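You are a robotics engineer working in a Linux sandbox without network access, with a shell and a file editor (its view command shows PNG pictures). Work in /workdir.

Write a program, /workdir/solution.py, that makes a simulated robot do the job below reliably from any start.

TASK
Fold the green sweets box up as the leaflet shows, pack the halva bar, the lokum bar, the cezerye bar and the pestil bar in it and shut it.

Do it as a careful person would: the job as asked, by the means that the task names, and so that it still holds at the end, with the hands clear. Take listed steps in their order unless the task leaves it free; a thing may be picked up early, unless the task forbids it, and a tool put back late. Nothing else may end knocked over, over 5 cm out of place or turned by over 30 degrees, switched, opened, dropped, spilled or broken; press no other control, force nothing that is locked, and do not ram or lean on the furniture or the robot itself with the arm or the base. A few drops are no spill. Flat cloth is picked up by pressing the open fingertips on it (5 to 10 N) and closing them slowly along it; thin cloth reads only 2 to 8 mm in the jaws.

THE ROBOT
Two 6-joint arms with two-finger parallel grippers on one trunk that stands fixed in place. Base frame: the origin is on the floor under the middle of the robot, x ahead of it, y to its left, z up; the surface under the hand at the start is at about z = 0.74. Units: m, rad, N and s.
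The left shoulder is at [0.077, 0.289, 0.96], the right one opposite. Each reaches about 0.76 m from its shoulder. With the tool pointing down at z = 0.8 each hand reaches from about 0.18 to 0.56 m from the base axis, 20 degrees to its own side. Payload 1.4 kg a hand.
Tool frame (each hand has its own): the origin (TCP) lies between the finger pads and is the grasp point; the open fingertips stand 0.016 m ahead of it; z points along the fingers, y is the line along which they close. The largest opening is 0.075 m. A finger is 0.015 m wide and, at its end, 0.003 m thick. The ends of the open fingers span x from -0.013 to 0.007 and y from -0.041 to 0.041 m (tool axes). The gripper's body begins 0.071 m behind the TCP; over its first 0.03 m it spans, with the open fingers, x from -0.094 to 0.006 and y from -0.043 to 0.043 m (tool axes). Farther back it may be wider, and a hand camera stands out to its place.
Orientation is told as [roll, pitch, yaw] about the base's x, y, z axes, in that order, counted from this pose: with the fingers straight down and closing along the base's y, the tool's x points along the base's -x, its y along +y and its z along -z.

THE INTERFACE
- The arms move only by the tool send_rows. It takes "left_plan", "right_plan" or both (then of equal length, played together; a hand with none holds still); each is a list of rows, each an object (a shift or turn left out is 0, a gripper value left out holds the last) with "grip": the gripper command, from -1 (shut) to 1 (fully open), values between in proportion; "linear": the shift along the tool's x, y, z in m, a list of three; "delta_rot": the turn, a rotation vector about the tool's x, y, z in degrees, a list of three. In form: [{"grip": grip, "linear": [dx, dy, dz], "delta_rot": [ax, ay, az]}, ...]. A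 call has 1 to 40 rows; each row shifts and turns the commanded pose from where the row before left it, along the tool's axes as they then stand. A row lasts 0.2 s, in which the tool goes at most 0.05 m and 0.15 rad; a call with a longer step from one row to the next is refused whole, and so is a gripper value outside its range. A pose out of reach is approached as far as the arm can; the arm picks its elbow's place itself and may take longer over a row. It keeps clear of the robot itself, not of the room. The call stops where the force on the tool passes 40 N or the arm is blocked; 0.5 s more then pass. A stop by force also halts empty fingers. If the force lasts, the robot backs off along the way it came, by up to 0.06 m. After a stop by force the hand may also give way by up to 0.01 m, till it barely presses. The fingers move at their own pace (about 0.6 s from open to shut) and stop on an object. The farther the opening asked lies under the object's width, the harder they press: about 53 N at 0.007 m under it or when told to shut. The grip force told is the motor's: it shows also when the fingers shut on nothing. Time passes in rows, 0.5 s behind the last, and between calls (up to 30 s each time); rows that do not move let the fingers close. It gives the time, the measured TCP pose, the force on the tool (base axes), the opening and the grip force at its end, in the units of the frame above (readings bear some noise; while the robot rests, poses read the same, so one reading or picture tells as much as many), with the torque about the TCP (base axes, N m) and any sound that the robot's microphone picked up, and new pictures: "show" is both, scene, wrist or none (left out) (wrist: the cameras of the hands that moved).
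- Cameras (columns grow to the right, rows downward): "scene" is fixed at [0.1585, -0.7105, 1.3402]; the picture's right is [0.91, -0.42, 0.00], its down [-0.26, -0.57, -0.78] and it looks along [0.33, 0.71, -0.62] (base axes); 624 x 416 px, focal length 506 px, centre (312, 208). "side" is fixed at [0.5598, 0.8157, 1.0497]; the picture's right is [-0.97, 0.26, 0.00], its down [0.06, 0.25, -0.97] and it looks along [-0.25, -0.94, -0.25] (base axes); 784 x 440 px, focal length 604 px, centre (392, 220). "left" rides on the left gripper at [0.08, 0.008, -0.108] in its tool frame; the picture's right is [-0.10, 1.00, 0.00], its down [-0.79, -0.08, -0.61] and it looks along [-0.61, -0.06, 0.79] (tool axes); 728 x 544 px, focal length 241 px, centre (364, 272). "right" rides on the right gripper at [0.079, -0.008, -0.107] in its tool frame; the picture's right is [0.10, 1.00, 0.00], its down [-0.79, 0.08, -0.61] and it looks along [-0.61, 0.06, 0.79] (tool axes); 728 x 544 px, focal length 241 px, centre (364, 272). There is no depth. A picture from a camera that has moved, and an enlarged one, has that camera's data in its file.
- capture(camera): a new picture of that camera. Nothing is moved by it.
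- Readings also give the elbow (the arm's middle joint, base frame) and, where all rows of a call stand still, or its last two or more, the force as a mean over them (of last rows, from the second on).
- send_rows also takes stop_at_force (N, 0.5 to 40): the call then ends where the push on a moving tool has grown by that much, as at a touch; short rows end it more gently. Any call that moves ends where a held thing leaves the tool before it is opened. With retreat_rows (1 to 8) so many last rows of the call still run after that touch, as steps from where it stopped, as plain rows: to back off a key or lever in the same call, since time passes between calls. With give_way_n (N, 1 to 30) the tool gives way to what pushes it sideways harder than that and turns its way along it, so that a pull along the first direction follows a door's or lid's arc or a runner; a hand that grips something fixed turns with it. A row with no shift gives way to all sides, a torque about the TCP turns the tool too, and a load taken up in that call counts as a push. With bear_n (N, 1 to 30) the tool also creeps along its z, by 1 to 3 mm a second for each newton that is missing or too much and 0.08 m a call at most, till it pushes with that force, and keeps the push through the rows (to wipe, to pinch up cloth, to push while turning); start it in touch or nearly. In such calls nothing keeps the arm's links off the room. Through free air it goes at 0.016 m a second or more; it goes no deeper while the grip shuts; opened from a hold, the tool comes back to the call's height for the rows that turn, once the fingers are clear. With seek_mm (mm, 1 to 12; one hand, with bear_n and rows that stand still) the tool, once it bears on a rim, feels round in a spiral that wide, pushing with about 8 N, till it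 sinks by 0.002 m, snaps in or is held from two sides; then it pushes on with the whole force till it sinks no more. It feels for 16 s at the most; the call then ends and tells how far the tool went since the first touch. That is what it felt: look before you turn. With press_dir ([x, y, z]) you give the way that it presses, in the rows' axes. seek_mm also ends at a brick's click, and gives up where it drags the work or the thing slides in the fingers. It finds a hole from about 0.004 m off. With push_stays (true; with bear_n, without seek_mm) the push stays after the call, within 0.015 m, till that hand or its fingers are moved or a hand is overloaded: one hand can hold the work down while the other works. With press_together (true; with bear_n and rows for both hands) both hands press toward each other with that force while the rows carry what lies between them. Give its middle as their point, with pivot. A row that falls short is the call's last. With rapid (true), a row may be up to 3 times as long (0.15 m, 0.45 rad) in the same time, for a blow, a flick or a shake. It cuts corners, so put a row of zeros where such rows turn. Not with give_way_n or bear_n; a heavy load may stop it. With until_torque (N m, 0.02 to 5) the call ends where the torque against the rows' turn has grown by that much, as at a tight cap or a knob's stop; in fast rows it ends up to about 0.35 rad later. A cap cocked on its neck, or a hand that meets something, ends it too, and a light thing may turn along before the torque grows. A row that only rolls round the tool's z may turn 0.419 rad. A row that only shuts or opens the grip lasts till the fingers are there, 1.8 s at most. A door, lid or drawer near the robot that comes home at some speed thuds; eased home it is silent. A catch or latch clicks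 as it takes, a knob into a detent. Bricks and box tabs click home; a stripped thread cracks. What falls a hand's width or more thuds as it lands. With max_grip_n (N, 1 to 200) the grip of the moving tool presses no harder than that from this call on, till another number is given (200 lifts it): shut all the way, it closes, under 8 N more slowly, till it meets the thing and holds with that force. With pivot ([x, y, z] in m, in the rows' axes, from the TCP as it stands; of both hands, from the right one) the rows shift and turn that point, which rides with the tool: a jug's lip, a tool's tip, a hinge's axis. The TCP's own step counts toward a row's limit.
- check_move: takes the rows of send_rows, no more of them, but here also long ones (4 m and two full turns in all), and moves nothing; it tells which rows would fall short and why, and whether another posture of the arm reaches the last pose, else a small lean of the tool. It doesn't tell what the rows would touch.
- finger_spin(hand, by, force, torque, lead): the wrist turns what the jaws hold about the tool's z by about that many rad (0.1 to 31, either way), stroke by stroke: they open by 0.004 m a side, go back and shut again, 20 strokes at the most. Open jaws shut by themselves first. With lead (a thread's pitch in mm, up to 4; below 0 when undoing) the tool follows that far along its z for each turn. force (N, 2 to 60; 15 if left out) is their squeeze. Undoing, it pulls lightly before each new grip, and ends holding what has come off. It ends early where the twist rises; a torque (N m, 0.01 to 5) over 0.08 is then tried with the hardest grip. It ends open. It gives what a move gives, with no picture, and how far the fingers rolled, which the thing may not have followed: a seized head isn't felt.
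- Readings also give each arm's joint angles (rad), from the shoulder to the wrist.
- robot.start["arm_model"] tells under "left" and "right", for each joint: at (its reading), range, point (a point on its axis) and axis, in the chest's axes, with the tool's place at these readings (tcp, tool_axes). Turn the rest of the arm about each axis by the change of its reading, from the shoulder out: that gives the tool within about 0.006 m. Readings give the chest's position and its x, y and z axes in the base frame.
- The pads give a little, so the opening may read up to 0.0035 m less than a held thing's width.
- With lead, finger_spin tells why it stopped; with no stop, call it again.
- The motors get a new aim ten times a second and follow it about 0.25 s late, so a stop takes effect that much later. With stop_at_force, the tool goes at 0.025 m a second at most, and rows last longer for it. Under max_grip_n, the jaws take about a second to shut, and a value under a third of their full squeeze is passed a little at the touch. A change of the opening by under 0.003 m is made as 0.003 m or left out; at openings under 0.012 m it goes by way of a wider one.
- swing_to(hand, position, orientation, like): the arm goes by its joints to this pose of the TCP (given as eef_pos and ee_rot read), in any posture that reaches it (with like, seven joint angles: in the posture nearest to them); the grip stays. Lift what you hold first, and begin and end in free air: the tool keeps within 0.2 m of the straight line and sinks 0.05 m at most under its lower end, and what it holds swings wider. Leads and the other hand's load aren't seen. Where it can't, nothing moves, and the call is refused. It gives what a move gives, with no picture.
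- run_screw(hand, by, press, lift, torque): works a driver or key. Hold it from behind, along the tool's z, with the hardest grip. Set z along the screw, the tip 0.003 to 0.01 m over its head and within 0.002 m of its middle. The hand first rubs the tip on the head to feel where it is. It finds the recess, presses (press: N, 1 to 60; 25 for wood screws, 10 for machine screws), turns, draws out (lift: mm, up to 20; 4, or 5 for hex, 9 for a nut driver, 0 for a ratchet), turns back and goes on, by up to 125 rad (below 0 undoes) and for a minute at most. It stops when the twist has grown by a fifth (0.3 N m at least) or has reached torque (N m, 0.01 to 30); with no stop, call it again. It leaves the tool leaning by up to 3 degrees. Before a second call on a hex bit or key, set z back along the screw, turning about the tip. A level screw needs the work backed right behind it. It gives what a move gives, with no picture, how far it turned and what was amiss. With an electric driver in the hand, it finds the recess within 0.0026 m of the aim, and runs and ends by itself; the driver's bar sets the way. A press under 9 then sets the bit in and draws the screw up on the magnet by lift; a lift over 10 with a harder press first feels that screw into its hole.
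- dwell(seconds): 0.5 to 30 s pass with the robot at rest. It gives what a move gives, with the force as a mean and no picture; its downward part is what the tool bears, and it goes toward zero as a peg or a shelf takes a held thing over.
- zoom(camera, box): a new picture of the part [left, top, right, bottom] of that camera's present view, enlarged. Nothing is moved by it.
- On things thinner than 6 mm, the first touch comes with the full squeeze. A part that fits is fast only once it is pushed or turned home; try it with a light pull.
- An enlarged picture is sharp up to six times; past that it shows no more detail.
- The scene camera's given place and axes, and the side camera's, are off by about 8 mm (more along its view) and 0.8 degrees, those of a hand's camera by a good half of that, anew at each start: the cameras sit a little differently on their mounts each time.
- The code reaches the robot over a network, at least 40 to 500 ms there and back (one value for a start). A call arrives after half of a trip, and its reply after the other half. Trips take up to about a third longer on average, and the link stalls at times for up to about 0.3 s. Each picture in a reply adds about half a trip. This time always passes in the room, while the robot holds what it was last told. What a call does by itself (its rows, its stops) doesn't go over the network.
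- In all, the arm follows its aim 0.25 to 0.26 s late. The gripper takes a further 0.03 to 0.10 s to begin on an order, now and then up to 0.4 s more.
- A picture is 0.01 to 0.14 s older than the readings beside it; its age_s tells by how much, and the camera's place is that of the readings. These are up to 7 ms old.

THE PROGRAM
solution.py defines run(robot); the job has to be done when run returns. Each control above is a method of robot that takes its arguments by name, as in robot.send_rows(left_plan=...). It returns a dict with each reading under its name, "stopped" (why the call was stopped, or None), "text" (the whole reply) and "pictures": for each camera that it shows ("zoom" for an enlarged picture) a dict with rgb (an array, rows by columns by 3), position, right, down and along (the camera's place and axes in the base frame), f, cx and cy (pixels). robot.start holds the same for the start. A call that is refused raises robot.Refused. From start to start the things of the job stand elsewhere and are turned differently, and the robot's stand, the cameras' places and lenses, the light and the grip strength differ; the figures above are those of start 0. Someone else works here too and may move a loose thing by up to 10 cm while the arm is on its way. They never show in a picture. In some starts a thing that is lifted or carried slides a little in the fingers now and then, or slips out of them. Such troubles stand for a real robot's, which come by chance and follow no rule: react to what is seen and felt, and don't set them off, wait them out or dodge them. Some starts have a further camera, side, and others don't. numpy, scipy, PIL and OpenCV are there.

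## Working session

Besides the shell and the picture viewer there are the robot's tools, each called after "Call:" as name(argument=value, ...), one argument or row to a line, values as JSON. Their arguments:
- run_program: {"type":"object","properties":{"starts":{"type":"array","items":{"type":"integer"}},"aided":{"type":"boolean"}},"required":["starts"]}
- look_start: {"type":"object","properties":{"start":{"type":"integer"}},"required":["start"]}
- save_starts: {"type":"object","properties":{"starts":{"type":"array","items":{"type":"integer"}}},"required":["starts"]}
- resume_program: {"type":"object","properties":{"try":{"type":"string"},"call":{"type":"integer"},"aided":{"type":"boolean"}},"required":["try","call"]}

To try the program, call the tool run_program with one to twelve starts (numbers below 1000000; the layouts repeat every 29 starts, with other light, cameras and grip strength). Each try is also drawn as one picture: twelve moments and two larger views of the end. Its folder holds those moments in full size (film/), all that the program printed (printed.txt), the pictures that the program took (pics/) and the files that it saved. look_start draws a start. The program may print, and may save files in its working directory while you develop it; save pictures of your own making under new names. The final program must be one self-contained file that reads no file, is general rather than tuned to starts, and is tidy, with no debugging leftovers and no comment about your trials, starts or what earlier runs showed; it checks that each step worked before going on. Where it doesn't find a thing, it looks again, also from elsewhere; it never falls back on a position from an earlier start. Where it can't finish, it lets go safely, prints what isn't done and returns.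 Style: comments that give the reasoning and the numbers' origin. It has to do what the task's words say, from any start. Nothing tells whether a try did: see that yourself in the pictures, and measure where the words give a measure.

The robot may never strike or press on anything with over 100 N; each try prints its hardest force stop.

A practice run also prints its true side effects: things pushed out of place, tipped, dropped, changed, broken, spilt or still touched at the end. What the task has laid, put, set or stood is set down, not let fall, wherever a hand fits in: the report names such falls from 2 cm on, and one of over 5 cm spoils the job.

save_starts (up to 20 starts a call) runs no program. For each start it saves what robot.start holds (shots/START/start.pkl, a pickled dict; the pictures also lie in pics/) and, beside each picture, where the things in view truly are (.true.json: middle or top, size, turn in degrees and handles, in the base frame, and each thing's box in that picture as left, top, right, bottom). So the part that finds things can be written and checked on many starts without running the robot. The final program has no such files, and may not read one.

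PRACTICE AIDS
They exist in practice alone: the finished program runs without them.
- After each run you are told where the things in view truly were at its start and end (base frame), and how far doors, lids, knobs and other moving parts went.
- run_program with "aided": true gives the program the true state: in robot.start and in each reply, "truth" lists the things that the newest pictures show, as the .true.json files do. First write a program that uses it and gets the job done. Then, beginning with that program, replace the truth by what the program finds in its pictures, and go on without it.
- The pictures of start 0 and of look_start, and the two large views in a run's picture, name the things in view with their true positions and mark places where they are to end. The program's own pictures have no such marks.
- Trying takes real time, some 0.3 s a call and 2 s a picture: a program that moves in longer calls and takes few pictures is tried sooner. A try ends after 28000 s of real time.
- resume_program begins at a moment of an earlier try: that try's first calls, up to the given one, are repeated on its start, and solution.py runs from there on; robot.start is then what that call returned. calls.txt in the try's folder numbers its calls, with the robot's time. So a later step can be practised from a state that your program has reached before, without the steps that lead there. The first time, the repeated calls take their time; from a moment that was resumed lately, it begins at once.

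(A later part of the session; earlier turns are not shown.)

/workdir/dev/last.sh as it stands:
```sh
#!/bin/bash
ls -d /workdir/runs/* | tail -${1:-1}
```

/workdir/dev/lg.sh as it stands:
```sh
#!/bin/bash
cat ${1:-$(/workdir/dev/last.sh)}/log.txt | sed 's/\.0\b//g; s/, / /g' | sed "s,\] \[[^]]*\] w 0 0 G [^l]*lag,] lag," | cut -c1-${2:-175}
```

View /tmp/m.png

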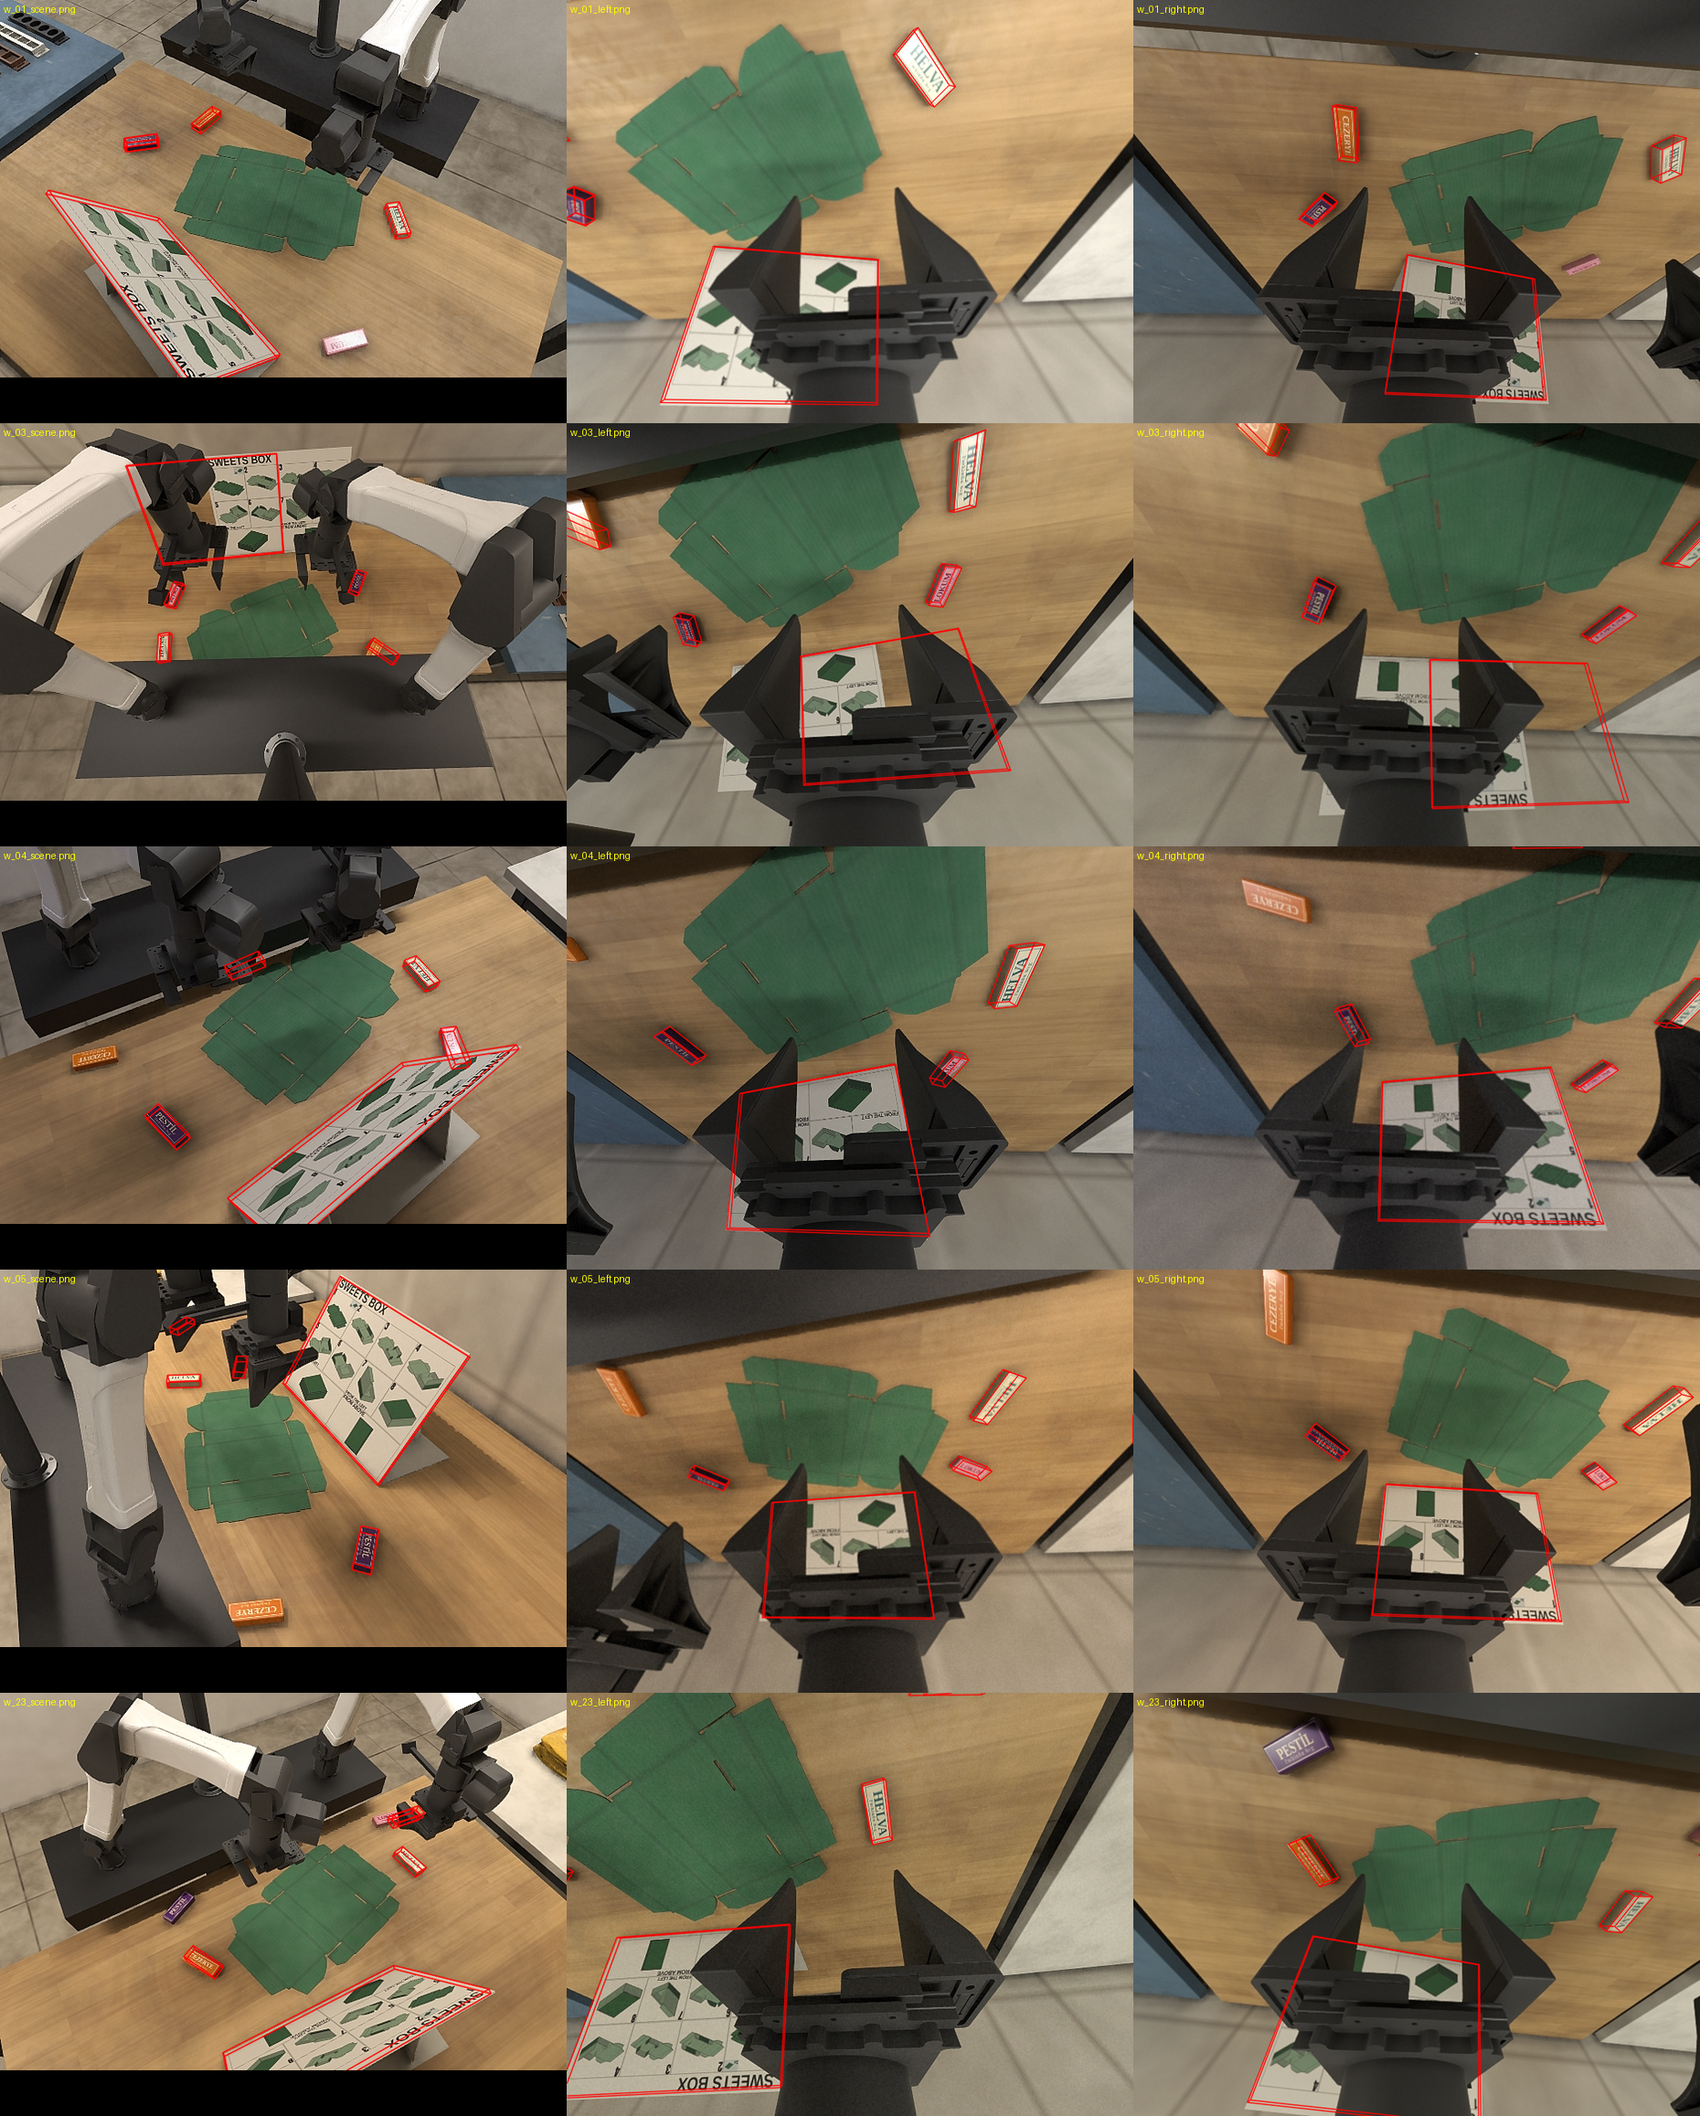

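```bash
cd /workdir && for e in 31 34 49 50; do echo "--- e$e"; cat dev/e$e.py; done; for r in $(ls runs | tail -32); do echo "$r $(grep -c . runs/$r/log.txt 2>/dev/null) $(head -c 150 runs/$r/calls.txt | head -1) $(grep -h -o 'load[_a-z]*(robot,[^)]*)' runs/$r/solution.py | tail -1)"; done
```

```text
--- e31
def run2(robot):
    global HOLD
    HOLD=14.0
    W=load(robot,'/workdir/runs/037_start20/state_scooped+.pkl'); W.things['leaflet']=LEAF20
    for t,s in SIDES:
        n='side'+t
        scoop(W,{n:1},n,[(s*141.5,y) for y in(0,-25,25,-45,45)],90-90*s)
        bend(W,n,[(s*131,y) for y in(0,-35,35)],140,MIDDLE,4,24,84); save(W,n)
    HOLD=10.0
    for t,s in SIDES:
        bend(W,'fear'+t,[(s*113,-110)],143,MIDDLE)
        bend(W,'bear'+t,[(s*113,105)],143,MIDDLE); save(W,'ears'+t)
--- e34
def run2(robot):
    W=load(robot,'/workdir/runs/054_start20/state_side-.pkl')
    for t,s in SIDES:
        bend(W,'fear'+t,[(s*113,-110)],143,MIDDLE)
        bend(W,'bear'+t,[(s*113,105)],143,MIDDLE); save(W,'ears'+t)
    scoop(W,{'top':0.55,'inner':0.45},'inner',[(x,-159.9) for x in (0,15,-15)],-90,rise=55)
    raise_front(W); save(W,'front')
--- e49
def run2(robot):
    W=load(robot,'/workdir/runs/063_start20/state_pressed.pkl') if not isinstance(robot,World) else robot
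    BRIEF[0]='y'
    if W is not robot: H=W.hands['left']; H.band=np.array([[-6, -25, -26, -14, -10, -11], [6, 25, 10, 17, 10, 11]]) / 1000; H.cmd=H.command(H.q,H.sense,0)
    observe(W,{'front':(51,3),'top':(45,3),'inner':(65,3),'side+':(84,2),'side-':(83,2),'fear+':(82,2),'fear-':(82,2)})
    for n in range(1):
        TRACE[0]=1*(W is not robot); roll(W); TRACE[0]=0
        if W is robot: W.box.ang.update(front=90,top=90,inner=90)
        if W.clicks or W is robot: break
    else: return
    save(W,'seated')
    scoop(W,{'flap':1},'flap',[(x,271) for x in (0,30,-30,55,-55)],90)
    bend(W,'flap',[(x,262) for x in (0,30,-30,55,-55)],140,LID,4); save(W,'flap')
    for t,s in SIDES:
        scoop(W,{'wing'+t:1},'wing'+t,[(s*129.1,y) for y in (185,170,200)],90-90*s)
        for n in range(3):
            TRACE[0]=3*(n==0)*(W is not robot)
            if W.box.ang['wing'+t]<86: bend(W,'wing'+t,[(s*120,y) for y in (185,170,200)],160,WINGS,4)
        TRACE[0]=0; save(W,'wing'+t)
    perform(W,lift_stroke(W.box,76),MIDDLE,max_grip_n=6); observe(W,{'back':(20,6),'lid':(2,3)}); truth_now(W); save(W,'lifted')
    shut(W)
--- e50
def run2(robot):
    W=load(robot,'/workdir/runs/078_start20/state_flap.pkl') if not isinstance(robot,World) else robot
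    BRIEF[0]='y'
    W.loosen(0.01,3)
    observe(W,{'flap':(78,5)})
    if W is not robot:
        T=truth_now(W)
        if min(T.ang[n] for n in ROLL if n in T.known)<75: return
    bend(W,'flap',[(x,262) for x in (0,30,-30,55,-55)],160,LID,4); save(W,'flap')
    for t,s in SIDES:
        scoop(W,{'wing'+t:1},'wing'+t,[(s*129.1,y) for y in (185,170,200)],90-90*s)
        for n in range(3):
            TRACE[0]=3*(n==0)*(W is not robot)
            if W.box.ang['wing'+t]<54: bend(W,'wing'+t,[(s*120,y) for y in (185,170,200)],118,WINGS,4)
        TRACE[0]=0; save(W,'wing'+t)
    TRACE[0]=3*(W is not robot)
    perform(W,lift_stroke(W.box,72),[(x,y,1.5) for y in (-30,0) for x in (0,40,-40)],max_grip_n=8); TRACE[0]=0
    observe(W,{'back':(22,6),'lid':(4,5)}); truth_now(W); save(W,'lifted')
    raise_lid(W); save(W,'raised')
    shut(W)
051_start20 27 1 0.1 s zoom load(robot,'/workdir/runs/043_start20/state_ears-.pkl')
052_start20 39 1 0.1 s zoom load(robot,'/workdir/runs/049_start20/state_front.pkl')
053_start20 9 1 0.1 s zoom load(robot,'/workdir/runs/037_start20/state_scooped+.pkl')
054_start20 58 1 0.1 s zoom load(robot,'/workdir/runs/037_start20/state_scooped+.pkl')
055_start20 1 1 0.1 s zoom load_look(robot,path,n)
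056_start20 1 1 0.1 s zoom load_look(robot,path,n)
057_start20 36 1 0.1 s zoom load(robot,'/workdir/runs/054_start20/state_side-.pkl')
058_start20 51 1 0.1 s zoom load(robot,'/workdir/runs/054_start20/state_side-.pkl')
059_start20 34 1 0.1 s zoom load(robot,'/workdir/runs/058_start20/state_front.pkl')
060_start20 27 1 0.1 s zoom load(robot,'/workdir/runs/059_start20/state_straight.pkl')
061_start20 29 1 0.1 s zoom load(robot,'/workdir/runs/059_start20/state_straight.pkl')
062_start20 29 1 0.1 s zoom load(robot,'/workdir/runs/059_start20/state_straight.pkl')
063_start20 13 1 0.1 s zoom load(robot,'/workdir/runs/062_start20/state_rolled.pkl')
064_start20 28 1 0.1 s zoom load(robot,'/workdir/runs/063_start20/state_pressed.pkl')
065_start20 22 1 0.1 s zoom load(robot,'/workdir/runs/063_start20/state_pressed.pkl')
066_start20 53 1 0.1 s zoom load(robot,'/workdir/runs/063_start20/state_pressed.pkl')
067_start20 36 1 0.1 s zoom load(robot,'/workdir/runs/066_start20/state_wing-.pkl')
068_start20 25 1 0.1 s zoom load(robot,'/workdir/runs/066_start20/state_wing-.pkl')
069_start20 23 1 0.1 s zoom load(robot,'/workdir/runs/066_start20/state_wing-.pkl')
070_start20 60 1 0.1 s zoom load(robot,'/workdir/runs/069_start20/state_wing-.pkl')
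071_start20 13 1 0.1 s zoom load(robot,'/workdir/runs/070_start20/state_packed.pkl')
072_start20 33 1 0.1 s zoom load(robot,'/workdir/runs/071_start20/state_creased.pkl')
073_start20 45 1 0.1 s zoom load(robot,'/workdir/runs/072_start20/state_down.pkl')
074_start20 19 1 0.1 s zoom load(robot,'/workdir/runs/073_start20/state_tucked.pkl')
075_start20 79 1 0.1 s zoom load(robot,'/workdir/runs/063_start20/state_pressed.pkl')
076_start20 86 1 0.1 s zoom load(robot,'/workdir/runs/063_start20/state_pressed.pkl')
077_start20 54 1 0.1 s zoom load(robot,'/workdir/runs/063_start20/state_pressed.pkl')
078_start20 214 1 0.1 s zoom load(robot,'/workdir/runs/063_start20/state_pressed.pkl')
079_start20 160 1 0.1 s zoom load(robot,'/workdir/runs/078_start20/state_flap.pkl')
080_start20 56 1 0.1 s zoom load(robot,'/workdir/runs/079_start20/state_raised.pkl')
081_start20 61 1 0.1 s zoom load(robot,'/workdir/runs/078_start20/state_lifted.pkl')
082_start20 25 1 0.1 s zoom load(robot,'/workdir/runs/081_start20/state_tucked.pkl')
```

```bash
cd /workdir && for r in 054 058 059; do echo "== $r"; dev/lg.sh runs/${r}_start20 150 | grep -v '^ *s \|^  now' | head -50; done; echo == 078; dev/lg.sh runs/078_start20 150 | grep -v '^  now' | grep -v '^ s ' | head -100
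```

```text
== 054
BEND side+ 12 140
READY right 1781 0.6
look 38 left (81 106) off [4 -2 0] 1 
look 41 right (104 126) off [4 -4 0] 0 
look 68 left right scene side (593 745) off [4 -3 -0] 0 fear+ 0/-18 bear+ 0/-18
TRUE  74 side+ 83.6 fear+ -17.6 bear+ -17.7 [349 -71] -1 0
SAVE side+ call 74 t 90.5
SCOOP side-
SLIDE 0.46 [ 0.013  0.008 -1.485]
READY right 10 1.12
look 80 right (192 225) off [4 -3 -0] 0 
look 91 left right scene side (1036 1197) off [4 -3 -0] 0 
READY left 12 0.97
look 98 left (143 150) off [1 2 -0] 0 
look 104 left right scene side (836 957) off [2 2 1] -1 
SCOOP side-
READY right 37 0.87
look 111 right (172 192) off [1 1 1] -1 
look 120 left right scene side (716 860) off [2 2 2] 0 
BEND side- 11.7 140
SLIDE 0.17 [ 0.033 -0.009 -3.897]
READY right 12 1.12
look 126 right (176 211) off [3 3 3] 0 
look 139 left right scene side (955 1143) off [3 2 3] 0 
READY left 539 0.78
look 147 right (154 156) off [3 2 3] 0 
look 150 left (103 139) off [4 3 3] 0 
look 180 left right scene side (560 708) off [3 2 3] 0 fear- 0/-9 bear- 0/-9
TRUE  186 side+ 83.5 fear+ -17.6 bear+ -17.6 side- 78.6 fear- -8.8 bear- -8.9 [394 -71] -7 0
SAVE side- call 186 t 252.5
BEND fear+ -17.9 143
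SLIDE 0.31 [-0.038  0.002 -9.489]
READY right 63 1.21
look 192 right (205 219) off [3 1 3] -1 
look 205 left right scene side (884 1168) off [3 2 3] 0 
READY right 853 0.95
look 212 left (119 130) off [3 2 3] 0 
look 215 right (102 104) off [4 0 3] 0 
look 248 left right scene side (605 757) off [3 1 3] 0 side+ 83/78
TRUE  254 side+ 77.9 fear+ 78.6 bear+ -17.6 side- 78.6 bear- -8.9 [354 -71] -17 0
BEND bear+ -18.3 143
READY right 1378 0.86
STOP None ['left hand out of reach approached as far as the arm can: row 20 (row 20: the arm would meet the other arm; short by 0.024 m and 0.052 rad)
105)],143,MIDDLE); save(W,'ears'+t)
  File "solution.py" line 1285 in bend
    perform(W push_stroke(W.box name spots *([{name: x} for x in part] for part in (there back)) carry crush) holds)
  File "solution.py" line 1253 in perform
    h i = get_ready(W stroke spots may_slide)
  File "solution.py" line 1131 in get_ready
    follow_way(W g way 0)
== 058
BEND fear+ -17.9 143
SLIDE 0.31 [-0.038  0.002 -9.489]
READY right 63 1.21
look 192 right (207 220) off [3 2 3] -1 
look 205 left right scene side (898 1161) off [3 2 3] 0 
READY right 853 0.96
look 212 left (120 130) off [3 2 3] 0 
look 215 right (101 103) off [4 1 3] 0 
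look 248 left right scene side (626 759) off [4 1 3] 0 side+ 83/81
TRUE  254 side+ 80.6 fear+ 78.4 bear+ -17.6 side- 78.6 bear- -8.9 [353 -72] -17 0
BEND bear+ -18.3 143
READY left 2016 0.86
look 259 right (152 168) off [3 2 3] 0 
look 262 left (121 130) off [-1 3 3] 0 
look 297 left right scene side (638 858) off [4 2 3] 0 side+ 81/76 bear+ 85/80
TRUE  303 side+ 76 fear+ 78.4 bear+ 80.4 side- 78.5 fear- -8.8 [354 -72] -17 0
SAVE ears+ call 303 t 401.7
BEND fear- -8.9 143
READY right 683 0.8
look 308 left (101 122) off [4 -1 3] 0 
look 311 right (66 69) off [3 -1 3] -1 
look 344 left right scene side (632 823) off [3 2 2] -1 side- 78/73 fear- 68/79
TRUE  350 side+ 76 fear+ 78.4 bear+ 80.4 side- 73 fear- 79 bear- -8.8 [355 -73] -17 0
BEND bear- -9.3 143
READY left 1751 0.96
look 355 right (151 160) off [3 2 2] -1 
look 358 left (92 111) off [4 0 2] -1 
look 390 left right scene side (715 835) off [3 1 2] -1 bear- 83/80
TRUE  396 side+ 76 fear+ 78.4 bear+ 80.4 side- 72.2 bear- 80 [354 -72] -17 0
SAVE ears- call 396 t 513.3
SCOOP inner
READY right 54 0.58
look 401 right (152 184) off [3 1 2] 0 
look 408 left right scene side (711 828) off [3 1 2] 0 top 5/9 inner 5/0
SCOOP inner
READY right 54 0.59
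look 413 right (159 183) off [3 1 2] 0 
look 419 left right scene side (714 832) off [3 1 3] 0 top 11/14 inner 5/1
READY right 1165 0.85
look 426 left (126 151) off [3 1 2] 0 
look 429 right (155 183) off [2 -2 2] 0 
look 457 left right scene side (727 867) off [3 1 2] 0 front 43/40 top 26/33 inner 6/4
TRUE  463 front 40.4 top 33.2 inner 3.5 side+ 76.2 fear+ 78.4 bear+ 80.3 side- 72.6 fear- 79 bear- 79.9 [353 -76] -17 0
SAVE front call 463 t 599.2
== 059
READY right 10 1.18
look 469 right (201 227) off [4 0 2] -1 
look 479 left right scene side (987 1266) off [3 1 2] 0 
TRUE  485 front 38.9 top 33.2 inner 3.5 side+ 84.2 fear+ 79.1 bear+ 80.3 fear- 78.9 bear- 79.8 [358 -77] -18 0
READY right 7 1.18
look 487 right (174 216) off [3 1 2] 0 
look 497 left right scene side (1029 1249) off [3 1 2] 0 front 41/37
TRUE  503 front 37.3 top 33.1 inner 3.4 fear+ 78.4 bear+ 80.1 side- 79.2 fear- 79.1 bear- 79.8 [354 -75] -18 0
SAVE straight call 503 t 641.3
READY right 28 1.03
look 507 left (121 181) off [3 2 2] 0 
look 510 right (206 246) off [4 1 2] 0 
STOP stopped in row 3 (right hand): the held thing left the tool; the commanded pose is now the measured one []
look 573 left right scene side (635 951) off [4 1 2] 0 front 91/51 top 93/54 inner 95/37 fear+ 78/82
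TRUE  579 front 50.9 top 53.7 inner 37.2 side+ 84 fear+ 82.4 bear+ 80.1 side- 79.1 fear- 79.1 bear- 79.7 [354 -77] -18 0
SAVE rolled call 579 t 696.8
== 078
look 622 left right scene side (986 1239) off [3 1 2] 0 inner 63/66
READY right 52 1
look 629 left (170 201) off [3 1 2] 0 fear+ 81/83
look 632 right (136 186) off [4 1 2] 0 
STOP stopped in row 2 (right hand): the held thing left the tool; the comma [[-0.3 0.8 2.7] [0.7 -0.3 1.4]]
SOUND ['heard: click click'] []
CLICKS 2
look 727 left right scene side (624 849) off [5 1 2] 0 top 88/85 side+ 85/89 fear+ 81/90 side- 82/89 fear- 82/90
TRUE  733 front 89.4 top 85.4 inner 93.6 side+ 89.1 bear+ 80.6 side- 89.1 fear- 89.6 bear- 80.6 [355 -76] -19 0
SAVE seated call 733 t 813.2
SCOOP flap
READY left 9 1.14
look 738 left (116 135) off [4 1 2] 0 inner 91/94
look 747 left right scene side (724 861) off [3 1 2] 0 
SCOOP flap
READY left 11 1.16
look 752 left (119 144) off [2 1 2] 0 
look 759 left right scene side (747 886) off [4 2 2] 0 
BEND flap 18.9 140
READY left 1903 0.88
look 767 right (85 99) off [4 2 2] 0 bear- 81/76
look 770 left (75 76) off [3 2 2] 0 bear- 81/76
look 804 left right scene side (451 581) off [4 1 2] 1 
TRUE  810 inner 93.7 flap 78.1 side+ 89.1 bear+ 80.6 side- 89.4 bear- 75.5 [354 -67] -19 0
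SAVE flap call 810 t 911.8
SCOOP wing+
READY left 29 0.66
look 816 left (111 160) off [3 2 2] 0 
look 823 left right scene side (917 1201) off [4 1 2] 0 
SCOOP wing+
SLIDE 0.47 [-0.003 -0.005 10.053]
READY right 63 1.21
look 830 right (134 160) off [3 1 2] 0 
look 844 left right scene side (982 1404) off [3 1 2] 0 
READY left 7 1.1
look 849 left (149 205) off [2 2 2] 0 
look 857 left right scene side (801 1045) off [4 1 2] 0 wing+ 13/15
BEND wing+ 15.3 160
READY left 1069 0.68
look 865 right (65 65) off [4 1 2] 0 
look 868 left (158 212) off [4 2 2] 0 
BAIL 0
look 909 left right scene side (639 806) off [3 0 2] 0 
TRUE  915 inner 93.7 flap 78.1 side+ 89.1 bear+ 80.5 wing+ 80.4 side- 89.5 bear- 75.5 [354 -76] -9 0
BEND wing+ 79 160
READY left 2297 1.03
look 917 left (56 99) off [2 -1 2] 0 
look 942 left right scene side (513 696) off [3 0 2] 0 
TRUE  948 flap 78.1 side+ 89.1 bear+ 80.5 wing+ 93.9 side- 89.5 bear- 75.5 [354 -76] -9 0
SAVE wing+ call 948 t 1070.8
SCOOP wing-
READY left 10 1.08
look 954 left (72 120) off [5 -1 2] 0 
look 963 left right scene side (758 1000) off [3 0 3] 0 
SCOOP wing-
READY left 10 1.08
look 968 left (62 99) off [4 1 3] 0 
look 976 left right scene side (736 994) off [4 0 3] 0 
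BEND wing- 19.3 160
READY left 1447 0.63
look 983 right (72 75) off [3 0 3] 0 
look 986 left (168 226) off [4 0 3] 0 
look 1054 left right scene side (586 860) off [4 -0 3] 0 wing- 88/58
TRUE  1060 inner 93.7 flap 78 side+ 89 bear+ 80.5 wing+ 93.8 side- 89.5 bear- 75.5 wing- 58 [362 -77] -9 0
BEND wing- 58 160
READY left 606 0.93
look 1062 left (97 154) off [5 -2 3] 0 
look 1088 left right scene side (604 772) off [4 -1 3] 0 wing- 86/91
TRUE  1094 inner 93.7 flap 78 side+ 89 bear+ 80.5 wing+ 93.8 side- 89.5 bear- 75.5 wing- 90.6 [362 -77] -9 0
SAVE wing- call 1094 t 1210.7
READY left 147 0.8
look 1100 right (164 206) off [4 0 3] 0 
look 1103 left (101 146) off [3 -1 3] 0 
SHORT [' reach approached as far as the arm can: row 1 (row 1: the arm would meet the other arm; short by 0.01 m and 0.017 rad)']
look 1125 left right scene side (742 1128) off [3 0 3] 1 top 85/82 inner 95/97
TRUE  1131 front 89.4 top 82.3 inner 96.7 back 14.4 lid 9.2 flap 78 side+ 88.7 fear+ 89.7 bear+ 81.1 wing- 89.8 [360 -78] -9 0
SAVE lifted call 1131 t 1256
READY left 126 0.06
RESYNC left [-5 21.4 -3.3]
look 1137 right (147 208) off [3 1 3] 1 
look 1140 left (59 100) off [3 3 2] -1 
TUCK [1.07808706] [0] [40] [-90] [180]
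SAVE tucked call 1221 t 1349.8
SAVE down call 1253 t 1369.6
TRUE  1284 front 89.4 top 82.7 inner 96.3 back 84 lid 70.7 flap -20.9 side+ 89.8 bear+ 89.1 wing+ 93.6 fear- 89.6 wing- 89.8 [364 -68] -12 0
```

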